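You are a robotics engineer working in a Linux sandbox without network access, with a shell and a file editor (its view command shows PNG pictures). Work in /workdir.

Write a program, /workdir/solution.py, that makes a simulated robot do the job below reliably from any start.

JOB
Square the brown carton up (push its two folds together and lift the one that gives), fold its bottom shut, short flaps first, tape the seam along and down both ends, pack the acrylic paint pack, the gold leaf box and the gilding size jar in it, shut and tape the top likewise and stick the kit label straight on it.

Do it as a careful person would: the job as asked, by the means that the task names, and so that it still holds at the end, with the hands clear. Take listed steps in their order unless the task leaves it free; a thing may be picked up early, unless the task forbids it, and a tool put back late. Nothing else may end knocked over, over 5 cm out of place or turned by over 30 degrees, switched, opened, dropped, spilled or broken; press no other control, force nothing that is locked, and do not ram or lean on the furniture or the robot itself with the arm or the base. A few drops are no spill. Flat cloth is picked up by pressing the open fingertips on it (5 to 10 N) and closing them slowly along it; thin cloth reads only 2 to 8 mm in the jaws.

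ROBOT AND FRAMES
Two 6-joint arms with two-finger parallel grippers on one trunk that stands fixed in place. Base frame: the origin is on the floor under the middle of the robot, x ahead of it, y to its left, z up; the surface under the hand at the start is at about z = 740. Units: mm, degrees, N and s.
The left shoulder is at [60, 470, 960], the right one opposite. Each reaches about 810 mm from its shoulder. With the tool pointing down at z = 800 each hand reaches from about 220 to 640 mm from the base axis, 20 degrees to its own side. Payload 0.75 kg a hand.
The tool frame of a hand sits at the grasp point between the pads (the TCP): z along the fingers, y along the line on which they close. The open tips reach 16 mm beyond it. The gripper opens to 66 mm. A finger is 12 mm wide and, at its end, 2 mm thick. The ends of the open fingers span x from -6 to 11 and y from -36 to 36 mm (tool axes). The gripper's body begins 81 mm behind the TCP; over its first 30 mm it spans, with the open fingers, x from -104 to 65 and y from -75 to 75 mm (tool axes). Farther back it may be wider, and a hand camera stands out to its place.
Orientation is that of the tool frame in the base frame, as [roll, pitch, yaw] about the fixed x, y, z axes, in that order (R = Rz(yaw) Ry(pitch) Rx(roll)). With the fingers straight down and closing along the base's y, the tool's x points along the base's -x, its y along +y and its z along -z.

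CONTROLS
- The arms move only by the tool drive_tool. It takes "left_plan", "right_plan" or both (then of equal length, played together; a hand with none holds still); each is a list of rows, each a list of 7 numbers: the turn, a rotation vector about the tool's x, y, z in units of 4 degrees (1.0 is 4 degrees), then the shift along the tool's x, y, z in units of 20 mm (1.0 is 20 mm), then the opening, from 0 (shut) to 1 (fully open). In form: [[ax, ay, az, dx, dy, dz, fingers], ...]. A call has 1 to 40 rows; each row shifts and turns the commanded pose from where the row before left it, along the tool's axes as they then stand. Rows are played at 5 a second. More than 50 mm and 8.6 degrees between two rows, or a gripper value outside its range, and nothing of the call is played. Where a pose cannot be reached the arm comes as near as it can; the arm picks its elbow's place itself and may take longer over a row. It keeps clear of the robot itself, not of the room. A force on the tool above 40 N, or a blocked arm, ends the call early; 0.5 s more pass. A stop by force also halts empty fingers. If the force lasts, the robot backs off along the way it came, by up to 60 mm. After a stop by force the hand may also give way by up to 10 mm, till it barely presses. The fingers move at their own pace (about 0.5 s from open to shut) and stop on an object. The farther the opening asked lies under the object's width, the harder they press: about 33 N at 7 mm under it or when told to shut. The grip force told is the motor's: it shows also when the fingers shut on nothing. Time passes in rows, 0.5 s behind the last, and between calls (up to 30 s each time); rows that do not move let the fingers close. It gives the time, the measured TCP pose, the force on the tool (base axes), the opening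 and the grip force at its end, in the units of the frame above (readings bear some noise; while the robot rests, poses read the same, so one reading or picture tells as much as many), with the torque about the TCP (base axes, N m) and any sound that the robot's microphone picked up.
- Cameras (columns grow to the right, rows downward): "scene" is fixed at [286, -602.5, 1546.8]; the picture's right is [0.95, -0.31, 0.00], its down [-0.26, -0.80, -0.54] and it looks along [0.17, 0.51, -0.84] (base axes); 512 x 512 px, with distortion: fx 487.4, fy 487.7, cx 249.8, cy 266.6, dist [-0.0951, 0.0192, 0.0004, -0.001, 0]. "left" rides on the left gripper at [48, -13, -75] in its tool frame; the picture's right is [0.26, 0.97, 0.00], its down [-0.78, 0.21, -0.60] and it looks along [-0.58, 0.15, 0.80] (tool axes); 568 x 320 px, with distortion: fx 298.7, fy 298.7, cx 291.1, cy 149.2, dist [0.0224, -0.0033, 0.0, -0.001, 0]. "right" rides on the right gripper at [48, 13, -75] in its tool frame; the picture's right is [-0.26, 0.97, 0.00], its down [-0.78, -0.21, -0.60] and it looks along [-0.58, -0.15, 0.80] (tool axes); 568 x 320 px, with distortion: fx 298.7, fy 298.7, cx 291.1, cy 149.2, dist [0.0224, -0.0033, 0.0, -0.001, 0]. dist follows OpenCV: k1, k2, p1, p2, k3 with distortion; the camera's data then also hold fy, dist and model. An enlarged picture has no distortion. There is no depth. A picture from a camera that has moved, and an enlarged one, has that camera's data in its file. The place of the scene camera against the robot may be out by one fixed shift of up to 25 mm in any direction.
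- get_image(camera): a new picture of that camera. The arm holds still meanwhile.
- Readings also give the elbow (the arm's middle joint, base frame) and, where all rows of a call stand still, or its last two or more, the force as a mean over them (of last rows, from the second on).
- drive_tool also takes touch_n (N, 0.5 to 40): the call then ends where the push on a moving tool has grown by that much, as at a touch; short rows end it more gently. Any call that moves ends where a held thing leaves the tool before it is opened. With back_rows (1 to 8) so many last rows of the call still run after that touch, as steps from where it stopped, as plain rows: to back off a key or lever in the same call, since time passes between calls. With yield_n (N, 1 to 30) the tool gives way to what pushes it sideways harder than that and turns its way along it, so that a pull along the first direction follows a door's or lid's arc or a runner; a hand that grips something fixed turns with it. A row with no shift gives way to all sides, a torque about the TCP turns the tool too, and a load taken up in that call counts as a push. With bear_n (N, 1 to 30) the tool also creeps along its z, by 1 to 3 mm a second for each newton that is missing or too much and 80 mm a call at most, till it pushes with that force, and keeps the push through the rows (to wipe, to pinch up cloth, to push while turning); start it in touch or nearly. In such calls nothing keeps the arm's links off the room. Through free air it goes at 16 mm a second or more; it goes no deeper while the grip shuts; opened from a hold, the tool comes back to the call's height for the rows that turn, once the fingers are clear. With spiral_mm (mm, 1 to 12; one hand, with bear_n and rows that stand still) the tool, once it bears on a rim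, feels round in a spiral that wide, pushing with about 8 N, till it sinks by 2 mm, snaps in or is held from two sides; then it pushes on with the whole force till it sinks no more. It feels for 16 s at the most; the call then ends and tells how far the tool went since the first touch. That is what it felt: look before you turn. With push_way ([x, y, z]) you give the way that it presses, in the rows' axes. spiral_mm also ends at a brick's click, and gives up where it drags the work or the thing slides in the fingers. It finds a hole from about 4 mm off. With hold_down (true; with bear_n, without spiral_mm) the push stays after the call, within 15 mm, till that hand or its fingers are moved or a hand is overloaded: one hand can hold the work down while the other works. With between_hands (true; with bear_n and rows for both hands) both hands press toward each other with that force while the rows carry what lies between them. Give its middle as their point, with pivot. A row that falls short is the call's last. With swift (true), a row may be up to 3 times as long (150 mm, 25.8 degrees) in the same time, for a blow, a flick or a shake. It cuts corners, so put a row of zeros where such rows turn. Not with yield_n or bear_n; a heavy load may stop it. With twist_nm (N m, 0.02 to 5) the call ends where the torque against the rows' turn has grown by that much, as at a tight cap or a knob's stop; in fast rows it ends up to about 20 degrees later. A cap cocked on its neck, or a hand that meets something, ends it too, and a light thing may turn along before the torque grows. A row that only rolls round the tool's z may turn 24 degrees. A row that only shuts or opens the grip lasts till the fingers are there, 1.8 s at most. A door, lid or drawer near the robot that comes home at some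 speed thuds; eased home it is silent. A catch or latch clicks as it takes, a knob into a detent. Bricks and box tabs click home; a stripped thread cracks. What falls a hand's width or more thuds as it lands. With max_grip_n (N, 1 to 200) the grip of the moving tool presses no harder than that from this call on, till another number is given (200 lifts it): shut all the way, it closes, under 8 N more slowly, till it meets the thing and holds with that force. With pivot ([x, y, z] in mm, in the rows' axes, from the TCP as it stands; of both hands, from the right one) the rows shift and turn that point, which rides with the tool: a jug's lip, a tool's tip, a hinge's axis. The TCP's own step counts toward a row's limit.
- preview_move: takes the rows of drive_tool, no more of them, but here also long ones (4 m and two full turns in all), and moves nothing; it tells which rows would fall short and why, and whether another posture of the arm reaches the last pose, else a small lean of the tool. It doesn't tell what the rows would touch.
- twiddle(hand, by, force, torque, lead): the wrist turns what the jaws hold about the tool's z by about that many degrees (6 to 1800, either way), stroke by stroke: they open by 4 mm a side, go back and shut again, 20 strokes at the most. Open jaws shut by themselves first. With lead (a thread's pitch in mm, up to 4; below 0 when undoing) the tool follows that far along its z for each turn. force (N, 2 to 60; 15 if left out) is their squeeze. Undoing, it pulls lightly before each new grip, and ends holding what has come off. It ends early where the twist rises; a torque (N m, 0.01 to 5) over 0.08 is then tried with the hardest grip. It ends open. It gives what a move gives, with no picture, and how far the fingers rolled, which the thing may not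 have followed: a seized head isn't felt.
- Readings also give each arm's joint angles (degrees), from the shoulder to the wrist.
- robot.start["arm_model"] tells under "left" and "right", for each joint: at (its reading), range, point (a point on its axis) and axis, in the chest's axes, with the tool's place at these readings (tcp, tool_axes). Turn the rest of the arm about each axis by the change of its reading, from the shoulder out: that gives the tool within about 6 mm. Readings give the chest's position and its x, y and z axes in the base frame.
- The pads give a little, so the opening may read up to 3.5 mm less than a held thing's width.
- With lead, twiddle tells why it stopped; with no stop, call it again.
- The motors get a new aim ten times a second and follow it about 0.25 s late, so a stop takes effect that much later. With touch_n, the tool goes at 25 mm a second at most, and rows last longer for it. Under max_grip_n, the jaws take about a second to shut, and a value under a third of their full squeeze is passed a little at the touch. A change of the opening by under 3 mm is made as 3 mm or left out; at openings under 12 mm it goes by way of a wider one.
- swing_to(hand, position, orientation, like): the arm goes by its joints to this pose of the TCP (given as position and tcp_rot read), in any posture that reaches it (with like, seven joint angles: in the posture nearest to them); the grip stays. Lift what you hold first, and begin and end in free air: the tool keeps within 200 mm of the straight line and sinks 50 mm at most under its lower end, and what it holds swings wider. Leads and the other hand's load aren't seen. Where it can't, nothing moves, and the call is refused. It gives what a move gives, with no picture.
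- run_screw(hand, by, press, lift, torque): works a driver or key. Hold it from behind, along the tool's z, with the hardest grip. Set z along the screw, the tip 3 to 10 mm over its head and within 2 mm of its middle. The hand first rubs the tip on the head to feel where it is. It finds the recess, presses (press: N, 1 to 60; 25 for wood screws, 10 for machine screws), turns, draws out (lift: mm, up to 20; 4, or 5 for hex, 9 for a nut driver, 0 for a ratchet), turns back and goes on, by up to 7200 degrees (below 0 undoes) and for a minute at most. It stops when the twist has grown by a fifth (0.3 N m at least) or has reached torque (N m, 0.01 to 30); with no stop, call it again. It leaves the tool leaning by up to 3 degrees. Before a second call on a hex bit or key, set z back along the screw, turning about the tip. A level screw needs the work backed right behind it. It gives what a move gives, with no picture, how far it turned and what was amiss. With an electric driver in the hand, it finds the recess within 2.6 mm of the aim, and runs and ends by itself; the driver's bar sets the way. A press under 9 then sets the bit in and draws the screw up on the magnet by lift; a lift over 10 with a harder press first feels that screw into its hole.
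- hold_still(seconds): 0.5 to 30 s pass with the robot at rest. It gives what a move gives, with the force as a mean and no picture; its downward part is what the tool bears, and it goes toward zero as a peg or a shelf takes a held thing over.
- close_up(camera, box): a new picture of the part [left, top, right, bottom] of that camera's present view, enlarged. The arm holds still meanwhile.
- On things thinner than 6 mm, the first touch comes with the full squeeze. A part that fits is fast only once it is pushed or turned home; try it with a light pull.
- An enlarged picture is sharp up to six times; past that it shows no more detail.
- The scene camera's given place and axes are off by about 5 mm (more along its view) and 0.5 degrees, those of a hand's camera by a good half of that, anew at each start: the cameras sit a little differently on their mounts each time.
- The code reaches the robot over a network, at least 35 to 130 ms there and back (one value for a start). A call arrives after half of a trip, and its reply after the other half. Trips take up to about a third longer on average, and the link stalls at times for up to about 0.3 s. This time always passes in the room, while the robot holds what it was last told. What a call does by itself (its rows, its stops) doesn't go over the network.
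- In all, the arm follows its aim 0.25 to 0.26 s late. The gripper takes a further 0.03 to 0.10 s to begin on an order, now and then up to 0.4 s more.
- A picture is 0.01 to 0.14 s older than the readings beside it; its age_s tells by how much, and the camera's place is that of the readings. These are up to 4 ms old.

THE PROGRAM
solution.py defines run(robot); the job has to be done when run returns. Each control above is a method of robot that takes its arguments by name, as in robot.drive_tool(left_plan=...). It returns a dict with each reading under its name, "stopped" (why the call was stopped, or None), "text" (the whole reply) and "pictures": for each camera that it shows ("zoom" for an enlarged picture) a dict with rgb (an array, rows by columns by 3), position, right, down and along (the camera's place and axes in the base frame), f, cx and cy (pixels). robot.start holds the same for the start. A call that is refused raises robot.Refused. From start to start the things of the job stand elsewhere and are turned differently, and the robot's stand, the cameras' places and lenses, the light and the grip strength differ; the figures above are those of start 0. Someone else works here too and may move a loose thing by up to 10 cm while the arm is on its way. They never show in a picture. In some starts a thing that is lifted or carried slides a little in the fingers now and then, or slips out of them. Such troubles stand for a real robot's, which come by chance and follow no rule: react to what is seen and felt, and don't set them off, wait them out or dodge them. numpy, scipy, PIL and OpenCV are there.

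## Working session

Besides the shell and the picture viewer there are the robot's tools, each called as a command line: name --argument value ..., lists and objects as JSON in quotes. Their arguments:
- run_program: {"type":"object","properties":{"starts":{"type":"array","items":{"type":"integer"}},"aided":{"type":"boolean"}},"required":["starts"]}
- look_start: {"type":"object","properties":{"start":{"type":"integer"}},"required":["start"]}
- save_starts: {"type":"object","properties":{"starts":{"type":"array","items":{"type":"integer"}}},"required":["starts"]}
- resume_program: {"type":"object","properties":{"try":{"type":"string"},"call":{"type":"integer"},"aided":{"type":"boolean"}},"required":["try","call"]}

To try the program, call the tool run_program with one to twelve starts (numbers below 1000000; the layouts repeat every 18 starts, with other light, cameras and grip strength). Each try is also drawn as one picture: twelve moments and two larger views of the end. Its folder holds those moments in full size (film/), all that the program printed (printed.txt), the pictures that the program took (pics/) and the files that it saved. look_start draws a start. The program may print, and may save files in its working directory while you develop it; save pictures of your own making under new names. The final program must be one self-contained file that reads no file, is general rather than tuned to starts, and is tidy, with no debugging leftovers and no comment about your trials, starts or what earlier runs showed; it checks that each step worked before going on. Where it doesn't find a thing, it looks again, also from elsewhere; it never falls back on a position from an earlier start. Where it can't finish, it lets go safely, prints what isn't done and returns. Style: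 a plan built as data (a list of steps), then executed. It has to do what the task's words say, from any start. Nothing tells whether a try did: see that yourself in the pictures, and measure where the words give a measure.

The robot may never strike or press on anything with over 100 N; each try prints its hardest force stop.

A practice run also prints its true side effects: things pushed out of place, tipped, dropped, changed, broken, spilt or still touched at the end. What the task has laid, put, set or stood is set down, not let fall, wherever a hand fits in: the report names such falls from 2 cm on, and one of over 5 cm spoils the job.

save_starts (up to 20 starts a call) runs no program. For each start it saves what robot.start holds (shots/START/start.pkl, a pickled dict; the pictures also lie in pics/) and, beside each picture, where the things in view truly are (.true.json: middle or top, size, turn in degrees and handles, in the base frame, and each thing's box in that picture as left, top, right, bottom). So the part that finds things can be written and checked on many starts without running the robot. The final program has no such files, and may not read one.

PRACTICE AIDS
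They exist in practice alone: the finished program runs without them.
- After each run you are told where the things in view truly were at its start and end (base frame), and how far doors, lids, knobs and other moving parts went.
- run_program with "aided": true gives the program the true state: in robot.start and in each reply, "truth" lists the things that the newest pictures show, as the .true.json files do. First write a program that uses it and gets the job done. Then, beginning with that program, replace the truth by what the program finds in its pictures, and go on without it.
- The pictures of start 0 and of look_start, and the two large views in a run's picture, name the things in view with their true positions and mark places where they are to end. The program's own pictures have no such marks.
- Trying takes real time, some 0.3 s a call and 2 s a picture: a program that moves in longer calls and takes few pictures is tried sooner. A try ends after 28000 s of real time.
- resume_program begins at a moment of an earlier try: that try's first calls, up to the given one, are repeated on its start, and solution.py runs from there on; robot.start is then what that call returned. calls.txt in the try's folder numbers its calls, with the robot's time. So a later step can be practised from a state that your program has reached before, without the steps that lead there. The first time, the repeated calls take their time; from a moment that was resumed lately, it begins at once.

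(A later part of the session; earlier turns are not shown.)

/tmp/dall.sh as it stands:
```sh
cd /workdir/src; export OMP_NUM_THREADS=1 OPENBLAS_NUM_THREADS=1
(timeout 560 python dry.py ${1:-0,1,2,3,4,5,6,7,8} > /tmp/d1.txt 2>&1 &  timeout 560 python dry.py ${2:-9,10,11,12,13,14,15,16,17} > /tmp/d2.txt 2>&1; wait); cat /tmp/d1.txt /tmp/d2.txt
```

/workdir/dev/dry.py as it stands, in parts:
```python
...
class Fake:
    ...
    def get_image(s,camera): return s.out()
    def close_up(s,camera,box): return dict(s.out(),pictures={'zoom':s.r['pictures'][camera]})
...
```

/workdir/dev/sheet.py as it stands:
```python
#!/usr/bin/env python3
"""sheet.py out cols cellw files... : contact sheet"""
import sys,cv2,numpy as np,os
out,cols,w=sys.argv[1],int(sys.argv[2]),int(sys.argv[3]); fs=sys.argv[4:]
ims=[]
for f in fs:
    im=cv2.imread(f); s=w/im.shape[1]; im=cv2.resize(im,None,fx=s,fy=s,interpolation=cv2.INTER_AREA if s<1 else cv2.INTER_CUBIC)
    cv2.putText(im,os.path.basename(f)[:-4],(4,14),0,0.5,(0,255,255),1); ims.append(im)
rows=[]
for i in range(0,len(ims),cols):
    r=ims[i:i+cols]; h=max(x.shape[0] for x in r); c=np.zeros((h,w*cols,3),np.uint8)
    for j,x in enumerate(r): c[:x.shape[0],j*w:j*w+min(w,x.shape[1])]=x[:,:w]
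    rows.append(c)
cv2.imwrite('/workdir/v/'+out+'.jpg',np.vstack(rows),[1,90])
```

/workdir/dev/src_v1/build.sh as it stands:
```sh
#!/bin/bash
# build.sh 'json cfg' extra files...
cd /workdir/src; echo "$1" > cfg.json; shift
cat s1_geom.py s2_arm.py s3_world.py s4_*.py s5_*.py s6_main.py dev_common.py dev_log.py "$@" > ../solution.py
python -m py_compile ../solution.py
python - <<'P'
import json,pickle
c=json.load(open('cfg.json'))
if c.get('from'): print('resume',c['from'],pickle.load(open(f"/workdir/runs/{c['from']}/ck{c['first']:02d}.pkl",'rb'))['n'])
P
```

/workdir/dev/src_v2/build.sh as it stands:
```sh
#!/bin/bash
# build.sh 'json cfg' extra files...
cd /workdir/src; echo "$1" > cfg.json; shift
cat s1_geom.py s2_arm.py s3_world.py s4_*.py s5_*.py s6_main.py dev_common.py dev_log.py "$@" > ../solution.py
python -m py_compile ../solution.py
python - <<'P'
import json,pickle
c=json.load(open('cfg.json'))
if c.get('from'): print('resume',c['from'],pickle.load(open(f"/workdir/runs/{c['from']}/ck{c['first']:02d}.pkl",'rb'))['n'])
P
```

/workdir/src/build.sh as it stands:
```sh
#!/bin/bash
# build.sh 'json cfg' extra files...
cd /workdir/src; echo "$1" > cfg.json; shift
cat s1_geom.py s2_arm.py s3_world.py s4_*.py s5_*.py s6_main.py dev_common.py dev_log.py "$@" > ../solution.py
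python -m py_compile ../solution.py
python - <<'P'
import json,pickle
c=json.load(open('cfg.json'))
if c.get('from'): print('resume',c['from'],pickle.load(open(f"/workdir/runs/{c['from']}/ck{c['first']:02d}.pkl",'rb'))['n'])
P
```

View /workdir/runs/075_start36/film.png

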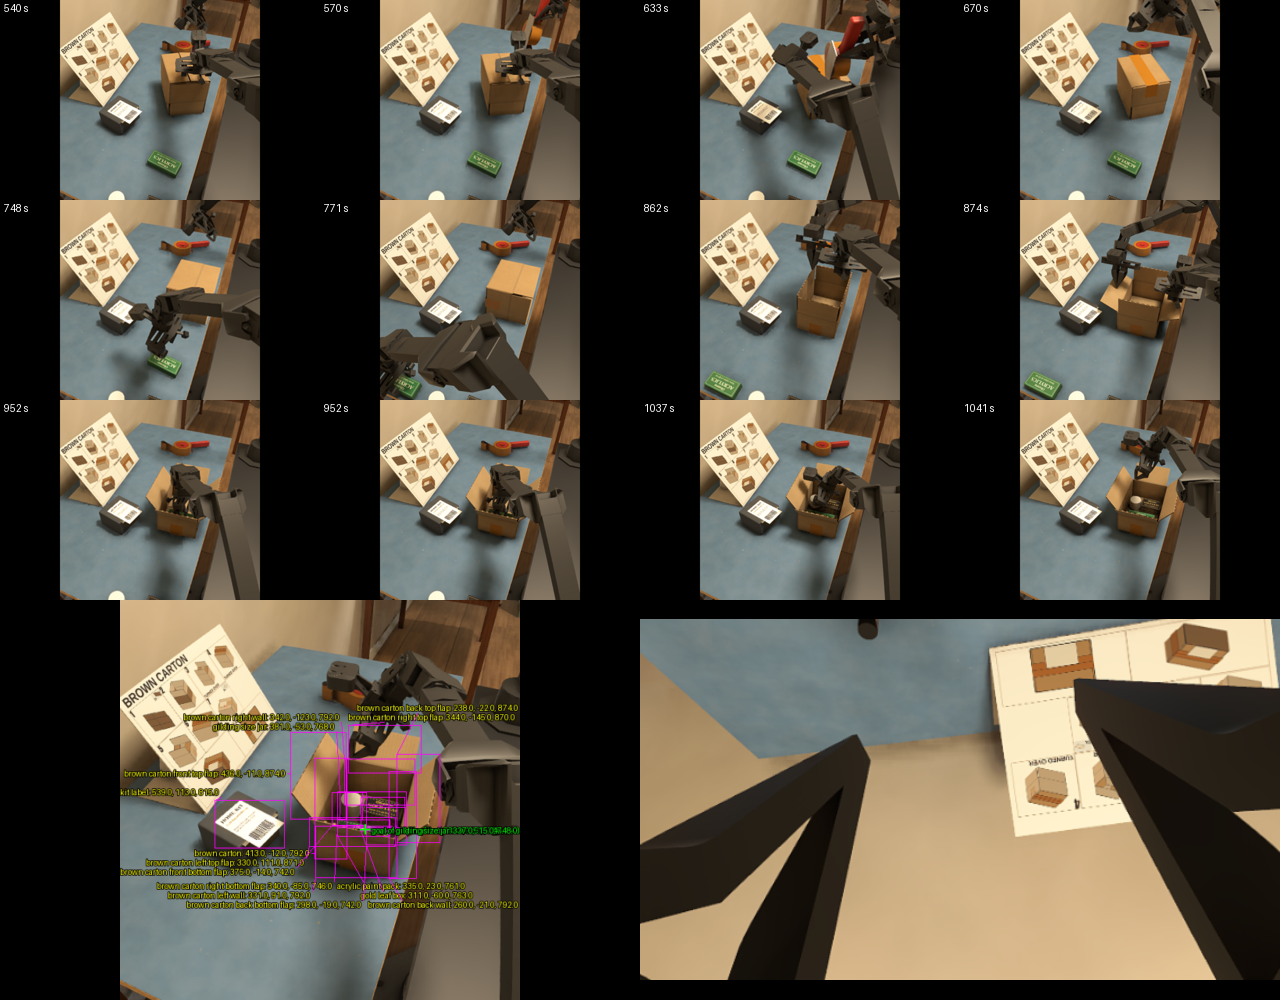

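```bash
cd /workdir/src; sed -i 's/timeout 560 python dry/timeout ${T:-560} python -u dry/g' /tmp/dall.sh; (T=1500 /tmp/dall.sh 9,10,11,12 13,14,15,16,17 > /tmp/dall.txt 2>&1 &) ; ./build.sh '{"rec":1,"from":"075_start36","first":14,"setbacks":1,"snap":["peel","lay"],"watch":["kit label"]}'
```

```text
resume 075_start36 491
```

resume_program --try "075_start36" --call 491 --aided true

```text
start 36: the program ran to its end; ended at 1592 s after 254 calls; force stops 0; side effects: none; picture: runs/076_start36/film.png
truly, at the start (base frame, mm): brown carton middle [408.0, -153.0, 742.0], turned -72.0 degrees; acrylic paint pack middle [326.0, 235.0, 754.0], turned -7.0 degrees; brown carton inside top [366.0, -167.0, 818.0], turned -72.0 degrees; gold leaf box middle [314.0, 109.0, 756.0], turned 82.0 degrees; gilding size jar middle [406.0, 82.0, 760.0], turned -163.0 degrees; kit label middle [539.0, 113.0, 815.0], turned -102.0 degrees; brown carton left bottom flap middle [318.0, -151.0, 748.0], turned to 0.0 degrees (shut 90.0, open 0.0); brown carton front bottom flap middle [324.0, -181.0, 742.0], turned to 0.0 degrees (shut 90.0, open 0.0); brown carton left wall middle [399.0, -125.0, 748.0], turned to 2.0 degrees (shut 90.0, open 0.0); brown carton left top flap middle [480.0, -98.0, 748.0], turned to 0.0 degrees (shut 90.0, open 0.0); brown carton front top flap middle [493.0, -126.0, 742.0], turned to 0.0 degrees (shut 90.0, open 0.0); brown carton back bottom flap middle [370.0, -323.0, 751.0], turned to 0.0 degrees (shut 90.0, open 0.0); brown carton back wall middle [455.0, -296.0, 751.0], turned to 178.0 degrees (shut 90.0, open 0.0); brown carton back top flap middle [539.0, -268.0, 751.0], turned to 0.0 degrees (shut 90.0, open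 0.0); label feeder middle [564.0, 108.0, 777.0], turned -102.0 degrees
truly, at the end (base frame, mm): brown carton middle [456.0, -82.0, 792.0], turned -20.0 degrees; gold leaf box middle [463.0, -195.0, 763.0], turned -109.0 degrees; kit label middle [539.0, 113.0, 815.0], turned -102.0 degrees; red tape gun middle [477.0, -547.0, 769.0], turned 33.0 degrees; brown carton left top flap middle [367.0, -131.0, 841.0], turned to 87.8 degrees (shut 90.0, open 0.0); brown carton left wall middle [331.0, -119.0, 792.0], turned to 89.1 degrees (shut 90.0, open 0.0); brown carton front top flap middle [446.0, -111.0, 866.0], turned to 52.8 degrees (shut 90.0, open 0.0); brown carton back top flap middle [417.0, -199.0, 866.0], turned to 52.9 degrees (shut 90.0, open 0.0); brown carton back wall middle [407.0, -228.0, 792.0], turned to 90.9 degrees (shut 90.0, open 0.0); brown carton right top flap middle [496.0, -178.0, 841.0], turned to 87.8 degrees (shut 90.0, open 0.0); brown carton front bottom flap middle [443.0, -118.0, 742.0], turned to 90.0 degrees (shut 90.0, open 0.0); brown carton right wall middle [532.0, -191.0, 792.0], turned to 89.1 degrees (shut 90.0, open 0.0); label feeder middle [564.0, 108.0, 777.0], turned -102.0 degrees
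truly, parts that move: brown carton left bottom flap turns from 90 (shut) to 0 (open) degrees: 0 at the start, 0 to 90 on the way, 89.7 at the end; brown carton front bottom flap turns from 90 (shut) to 0 (open) degrees: 0 at the start, 0 to 90.2 on the way, 90 at the end; brown carton left wall turns from 90 (shut) to 0 (open) degrees: 2 at the start, 2 to 89.3 on the way, 89.1 at the end; brown carton left top flap turns from 90 (shut) to 0 (open) degrees: 0 at the start, -60.1 to 119.7 on the way, 87.8 at the end; brown carton front top flap turns from 90 (shut) to 0 (open) degrees: 0 at the start, -65.7 to 90.3 on the way, 52.8 at the end; brown carton back bottom flap turns from 90 (shut) to 0 (open) degrees: 0 at the start, 0 to 90.3 on the way, 90 at the end; brown carton back wall turns from 90 (shut) to 0 (open) degrees: 178 at the start, 90.6 to 178 on the way, 90.9 at the end; brown carton back top flap turns from 90 (shut) to 0 (open) degrees: 0 at the start, -63.6 to 90.3 on the way, 52.9 at the end
Setback at 'tape the top': the tape does not cover the seam and both ends
Setback at 'tape the top': the tape does not cover the seam and both ends
```

```bash
cd /workdir; sed 's/  */ /g; s/\. / /g; s/\.\]/]/g' runs/076_start36/log.txt | grep -v "confirm True\|^ true up" | cut -c1-150; cat /tmp/dall.txt
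```

```text
== 14 draw it over for taping (call 491, t 0, real 233)
 505 take l [226 61 887] e[-1.3 -0.4 1.8] r0.5 F[-2 7 4] w2.5 | r [449 -98 886] e[ 0.9 -2 2.5] r0.5 F[ 2 -1 4] w2.6
 507 move l [ 252 -143 900] e[-0.3 -1.3 6.2] r0.8 F[-1 12 1] w2.5 | r [ 489 -181 896] e[ 1.6 -2.4 2 ] r0.4 F[-14 -3 0] w2.5
 512 find None [150/164 d0.7 n1 p3] up [ 370.4 -159.9 792.2] az 126.0 tilt 0 sh 91 fl [ -7 -34 -12 -35] [90 90 90 90]
== 15 fold the short top flaps (call 515, t 1096, real 305)
 swing left [ 79 19.9 110.8 -8.4 -0.8 -37 ] [ 75.8 15.6 116.4 -89.5 16.5 13.9]
 530 fold l [ 321 -112 820] e[3.3 0.7 3.5] r0.8 F[ 7 -16 0] w0.0 | r [ 398 -221 818] e[-1.2 3.7 1.5] r0.5 F[-4 3 5] w0.0
 532 find None [163/177 d0.7 n1 p3] up [ 370.5 -159.6 792.2] az 125.8 tilt 0 sh 91 fl [ -7 76 -13 76] [90 90 90 90]
== 16 fold the long top flaps (call 535, t 1147, real 359)
 548 press r [ 395 -148 835] e[ 4.3 -2.7 1.6] r0.4 F[2 0 4] w65.5
 551 fold l [ 297 -107 858] e[-4 -1.2 0.6] r1.1 F[-4 4 5] w2.8
 559 fold r [ 445 -211 869] e[2 0.1 4 ] r0.3 F[4 1 6] w2.9
 564 catch l [ 330 -114 877] e[-3 -3.9 6.9] r1.3 F[ 0 -1 8] w64.6
 566 press l [ 332 -109 853] e[-4 -0.4 1.4] r1.0 F[ 5 -12 8] w53.0
 566 find None [114/130 d0.8 n14 p3] up [ 368.8 -161.4 792.2] az 124.1 tilt 0 sh 91 fl [90 90 90 90] [90 90 90 90]
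== 17 tape the top (call 569, t 1229, real 459)
 570 confirm False [140/174 d0.8 n1 p2] tape gun [ 465.5 -552.7] 34 err [-0.6 -0.7] -0.8
 572 find None [133/170 d0.9 n6 p2] tape gun [ 465.5 -552.4] 34 err [-0.6 -0.4] -0.8
 585 lift r [ 453 -580 826] e[-0.6 1.9 -1.7] r0.6 F[ 3 -1 -9] w21.8
 592 seat r [ 372 -315 988] e[-0.1 -0.4 -4.3] r0.8 F[-8 0 -5] w21.8
 593 round r [ 494 -303 963] e[-1.2 -0.9 -3 ] r0.4 F[-8 -2 -3] w21.8
 heard: rip, rip, rip
 heard: snap
 599 start r [ 406 -167 1034] e[ 4 -2.2 3.9] r0.7 F[-3 -7 3] w21.8
 600 away l [ 334 -108 897] e[-2 0.3 -4.3] r0.6 F[ 0 1 -6] w63.1
 604 press l [383 -79 851] e[ 0.1 0.5 -1.1] r0.8 F[ 5 -8 14] w0.0
 heard: rip
 heard: rip, snap, rip
 607 finish r [252 60 904] e[ 3.9 -2.1 4.7] r0.9 F[-3 5 0] w24.0
 heard: rip
 608 cut r [306 -19 980] e[ 2.5 0.7 11.1] r2.5 F[-1 17 -1] w23.8
 heard: snap
 614 down r [ 455 -583 750] e[ 1.8 -0.2 1 ] r0.6 F[-5 3 4] w21.8
 617 find None [360/406 d0.4 n36 p3] up [ 399.9 -159.5 792.2] az 144.9 tilt 0 sh 91 fl [54 90 90 90] [90 90 90 90]
!! Setback at 'tape the top': the tape does not cover the seam and both ends
 true [[539.0, 113.0, 815.0], -102.0, 0]
 632 away r [ 366 -398 1034] e[-2.5 2.8 0.3] r0.3 F[-1 1 -5] w65.9
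 633 away l [247 -6 966] e[ 0.8 0.3 -1.8] r0.2 F[ 0 1 -6] w65.9
 633 find None [369/412 d0.5 n14 p3] up [ 399.5 -159.7 792.2] az 145.1 tilt 0 sh 91 fl [53 90 47 90] [90 90 90 90]
 636 find None [372/413 d0.5 n1 p3] up [ 399.2 -158 792.2] az 145.1 tilt 0 sh 92 fl [54 90 48 90] [90 90 90 90]
 639 find None [369/413 d0.5 n1 p3] up [ 399.1 -158 792.2] az 145.1 tilt 0 sh 92 fl [53 90 48 90] [90 90 90 90]
== 16 fold the long top flaps (call 642, t 1384, real 722)
 658 fold l [ 315 -131 859] e[-0.7 -0.5 1.5] r0.7 F[-3 2 4] w2.6
 665 fold r [ 488 -182 873] e[3.7 0.9 7.5] r0.8 F[4 2 6] w4.6
 673 catch l [ 343 -129 875] e[-4.6 -4.7 5.3] r0.8 F[-1 -2 4] w65.9
 675 press l [ 344 -123 851] e[-5.8 -1.7 -0.8] r0.8 F[ 4 -11 7] w53.4
 675 find None [118/136 d0.7 n14 p3] up [ 401.8 -165.5 792.2] az 142.9 tilt 0 sh 91 fl [90 90 90 90] [90 90 90 90]
== 17 tape the top (call 678, t 1448, real 792)
 679 confirm False [142/185 d0.8 n1 p3] tape gun [ 469.2 -552 ] 34 err [-1 0] -0.2
 682 find None [139/180 d0.8 n6 p3] tape gun [ 469.3 -551.9] 34 err [-0.9 0.1] -0.3
 699 lift r [ 453 -579 826] e[-3.4 3.1 -1.4] r0.6 F[ 0 0 -10] w21.8
 706 seat r [ 454 -311 990] e[ 1 -2.9 -2.9] r1.1 F[-4 -2 -5] w21.8
 707 round r [ 565 -260 964] e[-2.1 -1.9 -2.2] r0.8 F[-10 -2 -3] w21.8
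 heard: rip, snap, rip, snap, rip, rip
 heard: snap
 713 start r [ 433 -158 1036] e[ 0.3 -1.1 5.2] r0.9 F[9 3 0] w21.8
 714 away l [ 346 -123 900] e[-3.3 -1.8 -1.9] r0.4 F[-1 1 -5] w63.4
 721 press l [391 -82 851] e[ 1.7 1.4 -0.8] r0.6 F[ 2 -5 12] w0.0
 heard: rip
 heard: snap, rip
 724 finish r [222 5 902] e[ 5 -1.1 2.4] r1.1 F[-3 4 0] w24.4
 heard: snap
 725 cut r [293 -50 977] e[-3.4 3.9 8.1] r2.4 F[-3 14 -2] w25.0
 733 down r [ 457 -582 749] e[-0.2 0.3 0.1] r0.4 F[-5 4 3] w21.8
 736 find None [101/114 d1.1 n31 p2] up [ 431.9 -156.1 792.2] az 160.2 tilt 0 sh 92 fl [53 90 90 90] [90 90 90 90]
!! Setback at 'tape the top': the tape does not cover the seam and both ends
 true [[539.0, 113.0, 815.0], -102.0, 0]
enough
9 FAIL stick the label on no room or reach to stick the label on ['lay the fla/square: 5 l:table@take lim 5', 'ASIDE@lay the f', 'ASIDE@lay the f', 'lay the fla/square: 5 l:q2=62@take', 'stick the l/stick : -7 l:box[ 432 -115  792]ball7@near']
10 ok 46s sim 771s arms -16 (tape the top/finishr) [(393, -120, -90)] ['lay the fla/square: 5 lim 5', 'ASIDE@lay the f']
11 ok 102s sim 791s arms -16 (tape the top/finishr) [(375, -200, -102)] ['lay the fla/square: 1 l:q2=66@take lim 5', 'ASIDE@lay the f', 'ASIDE@lay the f', 'lay the fla/square: 1 l:q2=66@take']
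12 ok 39s sim 796s arms -16 (tape the top/finishr) [(355, -120, -90)] ['lay the fla/square: 5 lim 5', 'ASIDE@lay the f', 'ASIDE@lay the f', 'pack the ac/pack t: 1 l:box[581  40 777]ball54@in l:box[420  -4 792]ball22@open']
13 ok 70s sim 781s arms -16 (tape the top/finishr) [(375, -160, -90)] ['lay the fla/square: 5 lim 5', 'ASIDE@lay the f', 'ASIDE@pack the ']
14 ok 87s sim 794s arms -16 (tape the top/finishr) [(387, -120, -90)] ['lay the fla/square: 5 l:table@move lim 5', 'ASIDE@lay the f', 'ASIDE@lay the f', 'lay the fla/set th: 4 l:q2=63@in']
15 ok 50s sim 827s arms -16 (tape the top/finishr) [(357, -120, -90)] ['lay the fla/square: 5 l:table@move lim 5', 'ASIDE@lay the f', 'ASIDE@lay the f', 'ASIDE@pack the ']
16 ok 37s sim 754s arms -16 (tape the top/finishr) [(377, -120, -90)] []
17 FAIL pack the gilding size jar no room or reach to set the gilding size jar aside ['lay the fla/square: 4 l:box[-32   0 768]ball14@take lim 5', 'ASIDE@lay the f', 'lay the fla/square: 4 l:box[-32   0 768]ball14@take', 'ASIDE@pack the ', 'pack the gi/set th: -0 l:q4=-172@lift']
```

View /workdir/runs/076_start36/film.png

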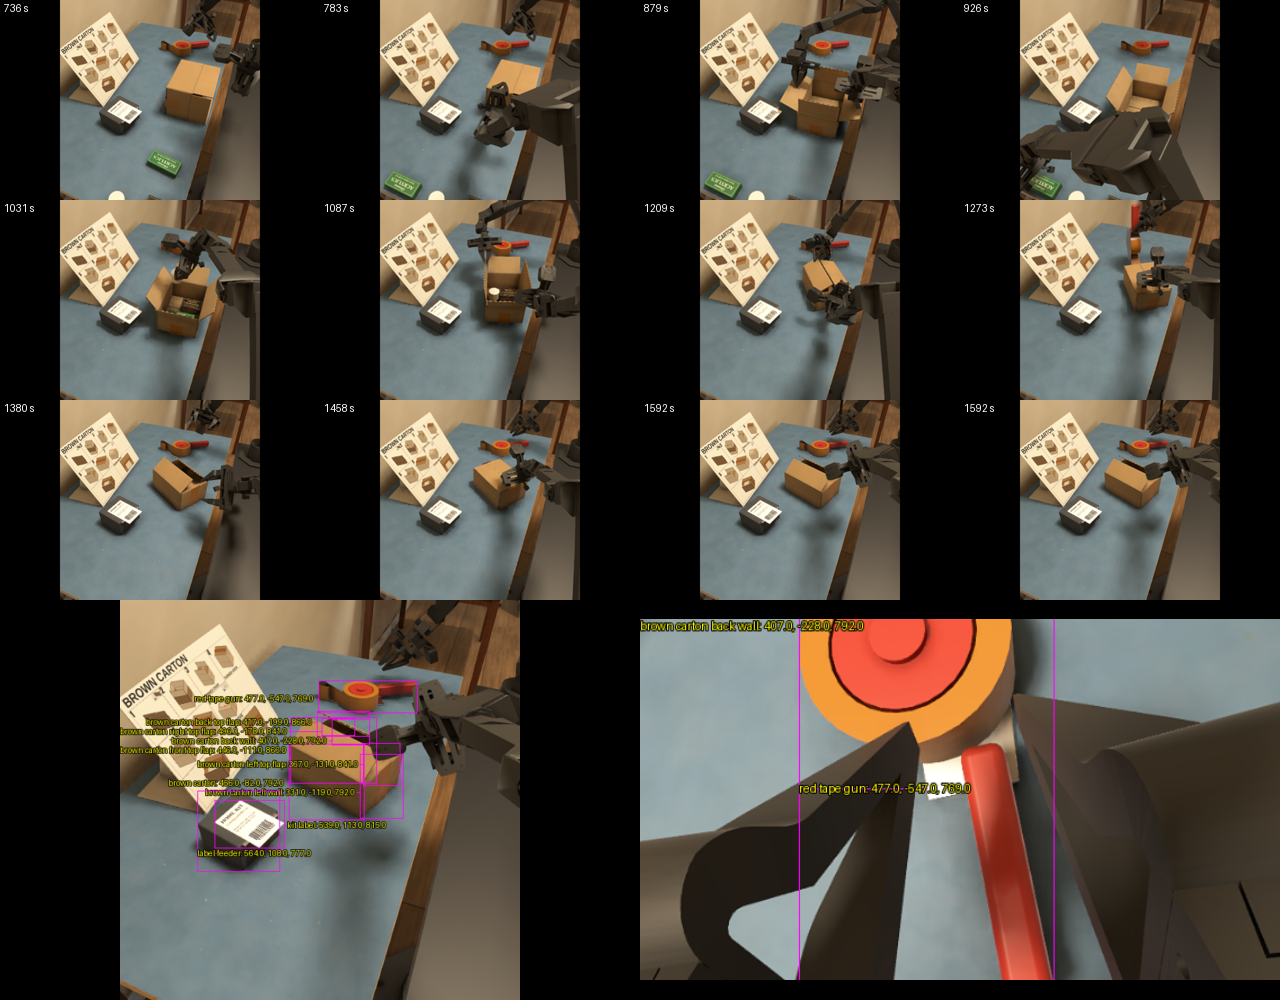

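```bash
cd /workdir/src; ./build.sh '{"from":"076_start36","first":17,"setbacks":0,"calls":625,"snap":["seat","round","start"],"split":["start"],"chunk":2,"zoom":[190,100,390,300]}'
```

```text
resume 076_start36 569
```

resume_program --try "076_start36" --call 569 --aided true

```text
start 36: the program ran to its end; ended at 1338 s after 56 calls; force stops 0; side effects: kit carton front top is still touched; kit gun is still touched; picture: runs/077_start36/film.png
truly, at the start (base frame, mm): brown carton middle [408.0, -153.0, 742.0], turned -72.0 degrees; acrylic paint pack middle [326.0, 235.0, 754.0], turned -7.0 degrees; brown carton inside top [366.0, -167.0, 818.0], turned -72.0 degrees; gold leaf box middle [314.0, 109.0, 756.0], turned 82.0 degrees; gilding size jar middle [406.0, 82.0, 760.0], turned -163.0 degrees; kit label middle [539.0, 113.0, 815.0], turned -102.0 degrees; brown carton left bottom flap middle [318.0, -151.0, 748.0], turned to 0.0 degrees (shut 90.0, open 0.0); brown carton front bottom flap middle [324.0, -181.0, 742.0], turned to 0.0 degrees (shut 90.0, open 0.0); brown carton left wall middle [399.0, -125.0, 748.0], turned to 2.0 degrees (shut 90.0, open 0.0); brown carton left top flap middle [480.0, -98.0, 748.0], turned to 0.0 degrees (shut 90.0, open 0.0); brown carton front top flap middle [493.0, -126.0, 742.0], turned to 0.0 degrees (shut 90.0, open 0.0); brown carton back bottom flap middle [370.0, -323.0, 751.0], turned to 0.0 degrees (shut 90.0, open 0.0); brown carton back wall middle [455.0, -296.0, 751.0], turned to 178.0 degrees (shut 90.0, open 0.0); brown carton back top flap middle [539.0, -268.0, 751.0], turned to 0.0 degrees (shut 90.0, open 0.0); label feeder middle [564.0, 108.0, 777.0],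 turned -102.0 degrees
truly, at the end (base frame, mm): brown carton middle [431.0, -113.0, 792.0], turned -56.0 degrees; acrylic paint pack middle [346.0, -124.0, 761.0], turned -144.0 degrees; kit label middle [539.0, 113.0, 815.0], turned -102.0 degrees; brown carton front top flap middle [400.0, -134.0, 843.0], turned to 90.3 degrees (shut 90.0, open 0.0); brown carton left top flap middle [330.0, -100.0, 839.0], turned to 89.9 degrees (shut 90.0, open 0.0); red tape gun middle [453.0, -511.0, 1088.0], turned 47.0 degrees; brown carton left wall middle [308.0, -69.0, 792.0], turned to 89.3 degrees (shut 90.0, open 0.0); brown carton back top flap middle [337.0, -179.0, 843.0], turned to 90.2 degrees (shut 90.0, open 0.0); brown carton left bottom flap middle [330.0, -100.0, 745.0], turned to 89.7 degrees (shut 90.0, open 0.0); brown carton front bottom flap middle [400.0, -134.0, 742.0], turned to 90.0 degrees (shut 90.0, open 0.0); brown carton right top flap middle [407.0, -214.0, 839.0], turned to 89.9 degrees (shut 90.0, open 0.0); brown carton back wall middle [305.0, -201.0, 792.0], turned to 90.7 degrees (shut 90.0, open 0.0); brown carton right wall middle [429.0, -245.0, 792.0], turned to 89.3 degrees (shut 90.0, open 0.0); label feeder middle [564.0, 108.0, 777.0], turned -102.0 degrees; leaflet middle [787.0, -136.0, 873.0], turned -87.0 degrees
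truly, parts that move: brown carton left bottom flap turns from 90 (shut) to 0 (open) degrees: 0 at the start, 0 to 89.8 on the way, 89.7 at the end; brown carton front bottom flap turns from 90 (shut) to 0 (open) degrees: 0 at the start, 0 to 90.1 on the way, 90 at the end; brown carton left wall turns from 90 (shut) to 0 (open) degrees: 2 at the start, 2 to 89.3 on the way, 89.3 at the end; brown carton left top flap turns from 90 (shut) to 0 (open) degrees: 0 at the start, -33.2 to 119.7 on the way, 89.9 at the end; brown carton front top flap turns from 90 (shut) to 0 (open) degrees: 0 at the start, -37.5 to 90.3 on the way, 90.3 at the end; brown carton back bottom flap turns from 90 (shut) to 0 (open) degrees: 0 at the start, 0 to 90.1 on the way, 90 at the end; brown carton back wall turns from 90 (shut) to 0 (open) degrees: 178 at the start, 90.7 to 178 on the way, 90.7 at the end; brown carton back top flap turns from 90 (shut) to 0 (open) degrees: 0 at the start, -35 to 90.3 on the way, 90.2 at the end
```

```bash
cd /workdir; sed 's/  */ /g; s/\. / /g; s/\.\]/]/g' runs/077_start36/log.txt | cut -c1-150; tail -32 runs/077_start36/calls.txt | cut -c1-60 | paste - - | head -20
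```

```text
== 17 tape the top (call 569, t 0, real 173)
 570 confirm False [137/175 d0.8 n1 p2] tape gun [ 465.2 -552.5] 34 err [-0.9 -0.6] -0.6
 572 find None [139/176 d0.9 n6 p2] tape gun [ 465.4 -552.5] 34 err [-0.8 -0.5] -0.6
 575 confirm True [139/179 d0.8 n1 p2] tape gun [ 465.2 -552.8] 34 err [-0.9 -0.9] -0.6
 582 confirm True [104/138 d1.0 n1 p2] tape gun [ 465.4 -552.3] 35 err [-0.7 -0.3] -0.4
 587 lift r [ 452 -584 825] e[-0.8 -1.1 -2.3] r0.4 F[ 2 -1 -10] w21.8
 594 seat r [ 373 -316 988] e[ 0.6 -1.8 -4.3] r0.5 F[-7 0 -4] w21.8
 true up [ 368.4 -157.2 792.2] az 124.3 tilt 0 sh 91 fl [90 90 90 90] [90 90 90 0]
 596 round r [ 496 -306 962] e[ 0.7 -3.2 -3.5] r0.3 F[-8 -2 -3] w21.8
 true up [ 368.4 -157.2 792.2] az 124.3 tilt 0 sh 91 fl [90 90 90 90] [90 90 90 0]
 heard: rip, snap, rip
 602 start r [ 472 -267 964] e[-3.7 5.2 -1.8] r2.2 F[ 7 -2 -7] w24.2
 true up [ 368.4 -157.2 792.2] az 124.3 tilt 0 sh 91 fl [90 90 90 90] [90 90 90 0]
 heard: snap, rip, rip
 604 start r [ 467 -263 1022] e[-2.4 1.6 -2.3] r1.6 F[ 0 1 -8] w23.3
 true up [ 368.4 -156.9 792.2] az 124.4 tilt 0 sh 91 fl [90 90 90 90] [90 90 90 0]
 606 start r [ 466 -263 1032] e[-0.2 -2.5 -1.2] r1.1 F[ 1 0 -8] w21.8
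 true up [ 368.4 -156.8 792.2] az 124.4 tilt 0 sh 91 fl [90 90 90 90] [90 90 90 0]
 heard: rip
 608 start r [ 462 -255 1034] e[ 2.5 -5.3 3.8] r0.9 F[8 0 2] w21.8
 true up [ 368.4 -156.8 792.3] az 124.4 tilt 0 sh 91 fl [90 90 90 90] [90 90 90 0]
 heard: rip, rip
 610 start r [ 407 -168 1034] e[ 4.7 -3.1 4.2] r0.7 F[-2 -6 4] w21.8
 true up [ 368.4 -156.8 792.3] az 124.4 tilt 0 sh 91 fl [90 90 90 90] [90 90 90 0]
 612 away l [ 333 -108 896] e[-2.9 0.3 -5.3] r0.8 F[-1 0 -5] w63.0
 619 press l [385 -78 851] e[ 2.3 0.8 -1.1] r0.2 F[ 1 -1 14] w0.0
 heard: rip, rip, rip, rip
 heard: rip, rip
 heard: snap, rip
 622 finish r [254 59 901] e[ 6.3 -3.6 1.2] r1.5 F[-3 4 0] w24.4
 heard: rip, snap
 623 cut r [308 -21 977] e[ 4.7 -1.5 8.4] r1.8 F[-2 12 1] w25.1
enough
594 1267.0 s drive_tool	595 1267.1 s close_up
596 1270.3 s drive_tool	597 1270.3 s close_up
598 1271.1 s drive_tool	599 1271.9 s drive_tool
600 1272.7 s drive_tool	601 1273.4 s drive_tool
602 1276.2 s drive_tool	603 1276.2 s close_up
604 1279.6 s drive_tool	605 1279.7 s close_up
606 1281.2 s drive_tool	607 1281.2 s close_up
608 1282.6 s drive_tool	609 1282.6 s close_up
610 1286.0 s drive_tool	611 1286.1 s close_up
612 1287.9 s drive_tool	613 1293.3 s drive_tool
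614 1294.2 s drive_tool	615 1295.0 s drive_tool
616 1295.7 s drive_tool	617 1296.5 s drive_tool
618 1297.3 s drive_tool	619 1299.3 s drive_tool
620 1307.9 s drive_tool	621 1316.5 s drive_tool
622 1318.8 s drive_tool	623 1325.1 s drive_tool
624 1328.3 s drive_tool	625 1337.5 s drive_tool
```

```bash
cd /workdir; python dev/sheet.py a 4 400 runs/077_start36/snap_06*.jpg runs/076_start36/snap_*setback.jpg; ls runs/076_start36 | tr '\n' ' ' | cut -c1-1500
```

```text
calls.txt ck15.pkl ck16.pkl ck17.pkl film film.png log.txt look_0493_confirm.jpg look_0501_confirm.jpg look_0512_find.jpg look_0518_confirm.jpg look_0526_confirm.jpg look_0532_find.jpg look_0539_confirm.jpg look_0544_confirm.jpg look_0566_find.jpg look_0570_confirm.jpg look_0572_find.jpg look_0575_confirm.jpg look_0580_confirm.jpg look_0617_find.jpg look_0633_find.jpg look_0636_find.jpg look_0639_find.jpg look_0644_confirm.jpg look_0652_confirm.jpg look_0675_find.jpg look_0679_confirm.jpg look_0682_find.jpg look_0686_confirm.jpg look_0693_confirm.jpg look_0736_find.jpg p0000.pkl p0494.pkl p0495.pkl p0496.pkl p0502.pkl p0503.pkl p0504.pkl p0513.pkl p0514.pkl p0515.pkl p0519.pkl p0520.pkl p0521.pkl p0527.pkl p0528.pkl p0529.pkl p0533.pkl p0534.pkl p0535.pkl p0540.pkl p0541.pkl p0542.pkl p0545.pkl p0546.pkl p0547.pkl p0567.pkl p0568.pkl p0569.pkl p0571.pkl p0572.pkl p0573.pkl p0574.pkl p0576.pkl p0577.pkl p0581.pkl p0582.pkl p0618.pkl p0619.pkl p0621.pkl p0623.pkl p0624.pkl p0626.pkl p0628.pkl p0630.pkl p0634.pkl p0635.pkl p0636.pkl p0637.pkl p0638.pkl p0639.pkl p0640.pkl p0641.pkl p0642.pkl p0645.pkl p0646.pkl p0647.pkl p0653.pkl p0654.pkl p0655.pkl p0676.pkl p0677.pkl p0678.pkl p0680.pkl p0681.pkl p0682.pkl p0683.pkl p0684.pkl p0685.pkl p0687.pkl p0688.pkl p0689.pkl p0694.pkl p0695.pkl p0696.pkl p0737.pkl p0738.pkl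 p0740.pkl p0742.pkl p0744.pkl pics printed.txt snap_0631_setback.jpg snap_0745_setback.jpg solution.py start.pkl 
```

View /workdir/v/a.jpg

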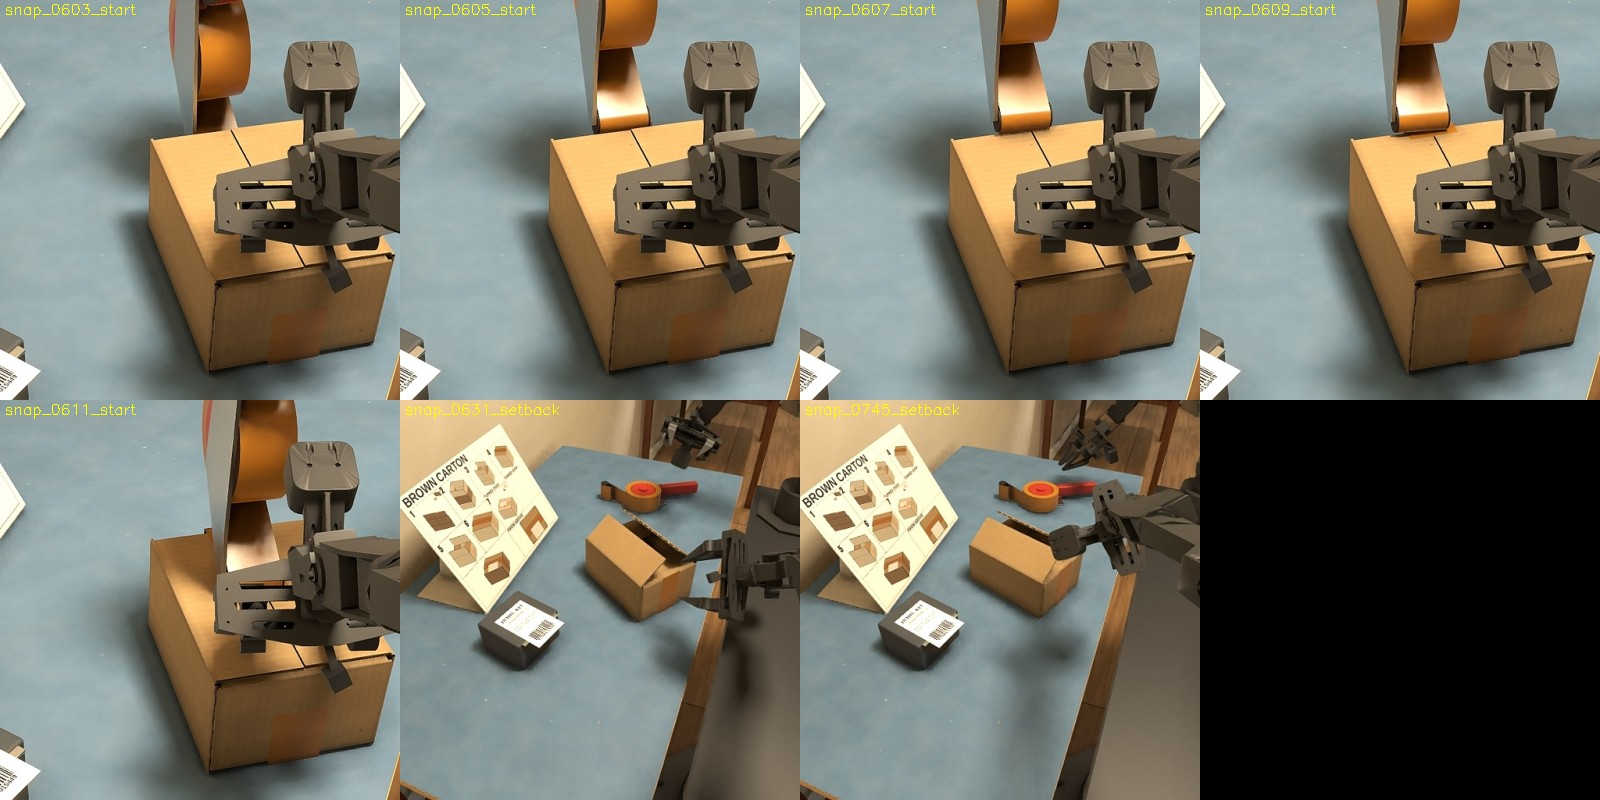

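```bash
cd /workdir; cat > /tmp/peek.py <<'P'
import cv2,numpy as np
def run(robot):
    r=robot.close_up(camera='scene',box=[200,90,380,270]); ims=[r['pictures']['zoom']['rgb']]
    for t in r.get('truth') or []:
        if 'gun' in t['name']: print(t)
    for h in('left','right'): ims.append(robot.get_image(camera=h)['pictures'][h]['rgb'])
    cv2.imwrite('peek.jpg',np.hstack([ims[0],cv2.resize(np.vstack(ims[1:]),(454,512))])[...,::-1])
P
cp /tmp/peek.py solution.py
```

```text
(no output)
```

resume_program --try "076_start36" --call 604 --aided true

```text
start 36: the program ran to its end; ended at 1297 s after 3 calls; force stops 0; side effects: kit carton front top is still touched; kit gun is still touched; picture: runs/078_start36/film.png
truly, at the start (base frame, mm): brown carton middle [408.0, -153.0, 742.0], turned -72.0 degrees; acrylic paint pack middle [326.0, 235.0, 754.0], turned -7.0 degrees; brown carton inside top [366.0, -167.0, 818.0], turned -72.0 degrees; gold leaf box middle [314.0, 109.0, 756.0], turned 82.0 degrees; gilding size jar middle [406.0, 82.0, 760.0], turned -163.0 degrees; kit label middle [539.0, 113.0, 815.0], turned -102.0 degrees; brown carton left bottom flap middle [318.0, -151.0, 748.0], turned to 0.0 degrees (shut 90.0, open 0.0); brown carton front bottom flap middle [324.0, -181.0, 742.0], turned to 0.0 degrees (shut 90.0, open 0.0); brown carton left wall middle [399.0, -125.0, 748.0], turned to 2.0 degrees (shut 90.0, open 0.0); brown carton left top flap middle [480.0, -98.0, 748.0], turned to 0.0 degrees (shut 90.0, open 0.0); brown carton front top flap middle [493.0, -126.0, 742.0], turned to 0.0 degrees (shut 90.0, open 0.0); brown carton back bottom flap middle [370.0, -323.0, 751.0], turned to 0.0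 degrees (shut 90.0, open 0.0); brown carton back wall middle [455.0, -296.0, 751.0], turned to 178.0 degrees (shut 90.0, open 0.0); brown carton back top flap middle [539.0, -268.0, 751.0], turned to 0.0 degrees (shut 90.0, open 0.0); label feeder middle [564.0, 108.0, 777.0], turned -102.0 degrees
truly, at the end (base frame, mm): brown carton middle [431.0, -113.0, 792.0], turned -56.0 degrees; gold leaf box middle [369.0, -208.0, 763.0], turned -145.0 degrees; kit label middle [539.0, 113.0, 815.0], turned -102.0 degrees; red tape gun middle [403.0, -190.0, 1002.0], turned 2.0 degrees; brown carton left top flap middle [329.0, -100.0, 839.0], turned to 90.0 degrees (shut 90.0, open 0.0); brown carton front top flap middle [399.0, -134.0, 843.0], turned to 90.3 degrees (shut 90.0, open 0.0); brown carton left wall middle [308.0, -69.0, 792.0], turned to 89.3 degrees (shut 90.0, open 0.0); brown carton back top flap middle [330.0, -184.0, 866.0], turned to 53.2 degrees (shut 90.0, open 0.0); brown carton right top flap middle [406.0, -214.0, 839.0], turned to 90.0 degrees (shut 90.0, open 0.0); brown carton back wall middle [305.0, -201.0, 792.0], turned to 90.7 degrees (shut 90.0, open 0.0); brown carton right wall middle [428.0, -245.0, 792.0], turned to 89.3 degrees (shut 90.0, open 0.0); label feeder middle [564.0, 108.0, 777.0], turned -102.0 degrees; leaflet middle [787.0, -136.0, 873.0], turned -87.0 degrees
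truly, parts that move: brown carton left bottom flap turns from 90 (shut) to 0 (open) degrees: 0 at the start, 0 to 0 on the way, 0 at the end; brown carton front bottom flap turns from 90 (shut) to 0 (open) degrees: 0 at the start, 0 to 0 on the way, 0 at the end; brown carton left wall turns from 90 (shut) to 0 (open) degrees: 2 at the start, 2 to 89.3 on the way, 89.3 at the end; brown carton left top flap turns from 90 (shut) to 0 (open) degrees: 0 at the start, 0 to 90 on the way, 90 at the end; brown carton front top flap turns from 90 (shut) to 0 (open) degrees: 0 at the start, 0 to 90.3 on the way, 90.3 at the end; brown carton back bottom flap turns from 90 (shut) to 0 (open) degrees: 0 at the start, 0 to 0 on the way, 0 at the end; brown carton back wall turns from 90 (shut) to 0 (open) degrees: 178 at the start, 90.7 to 178 on the way, 90.7 at the end; brown carton back top flap turns from 90 (shut) to 0 (open) degrees: 0 at the start, 0 to 90.3 on the way, 53.2 at the end
{'name': 'red tape gun', 'centre': [403.0, -190.0, 1002.0], 'size': [307.0, 125.0, 58.0], 'yaw': 2.0, 'tilt': 96, 'foot_top_z': [842.0, 1161.0], 'handles': [[382.0, -176.0, 1093.0]]}
```

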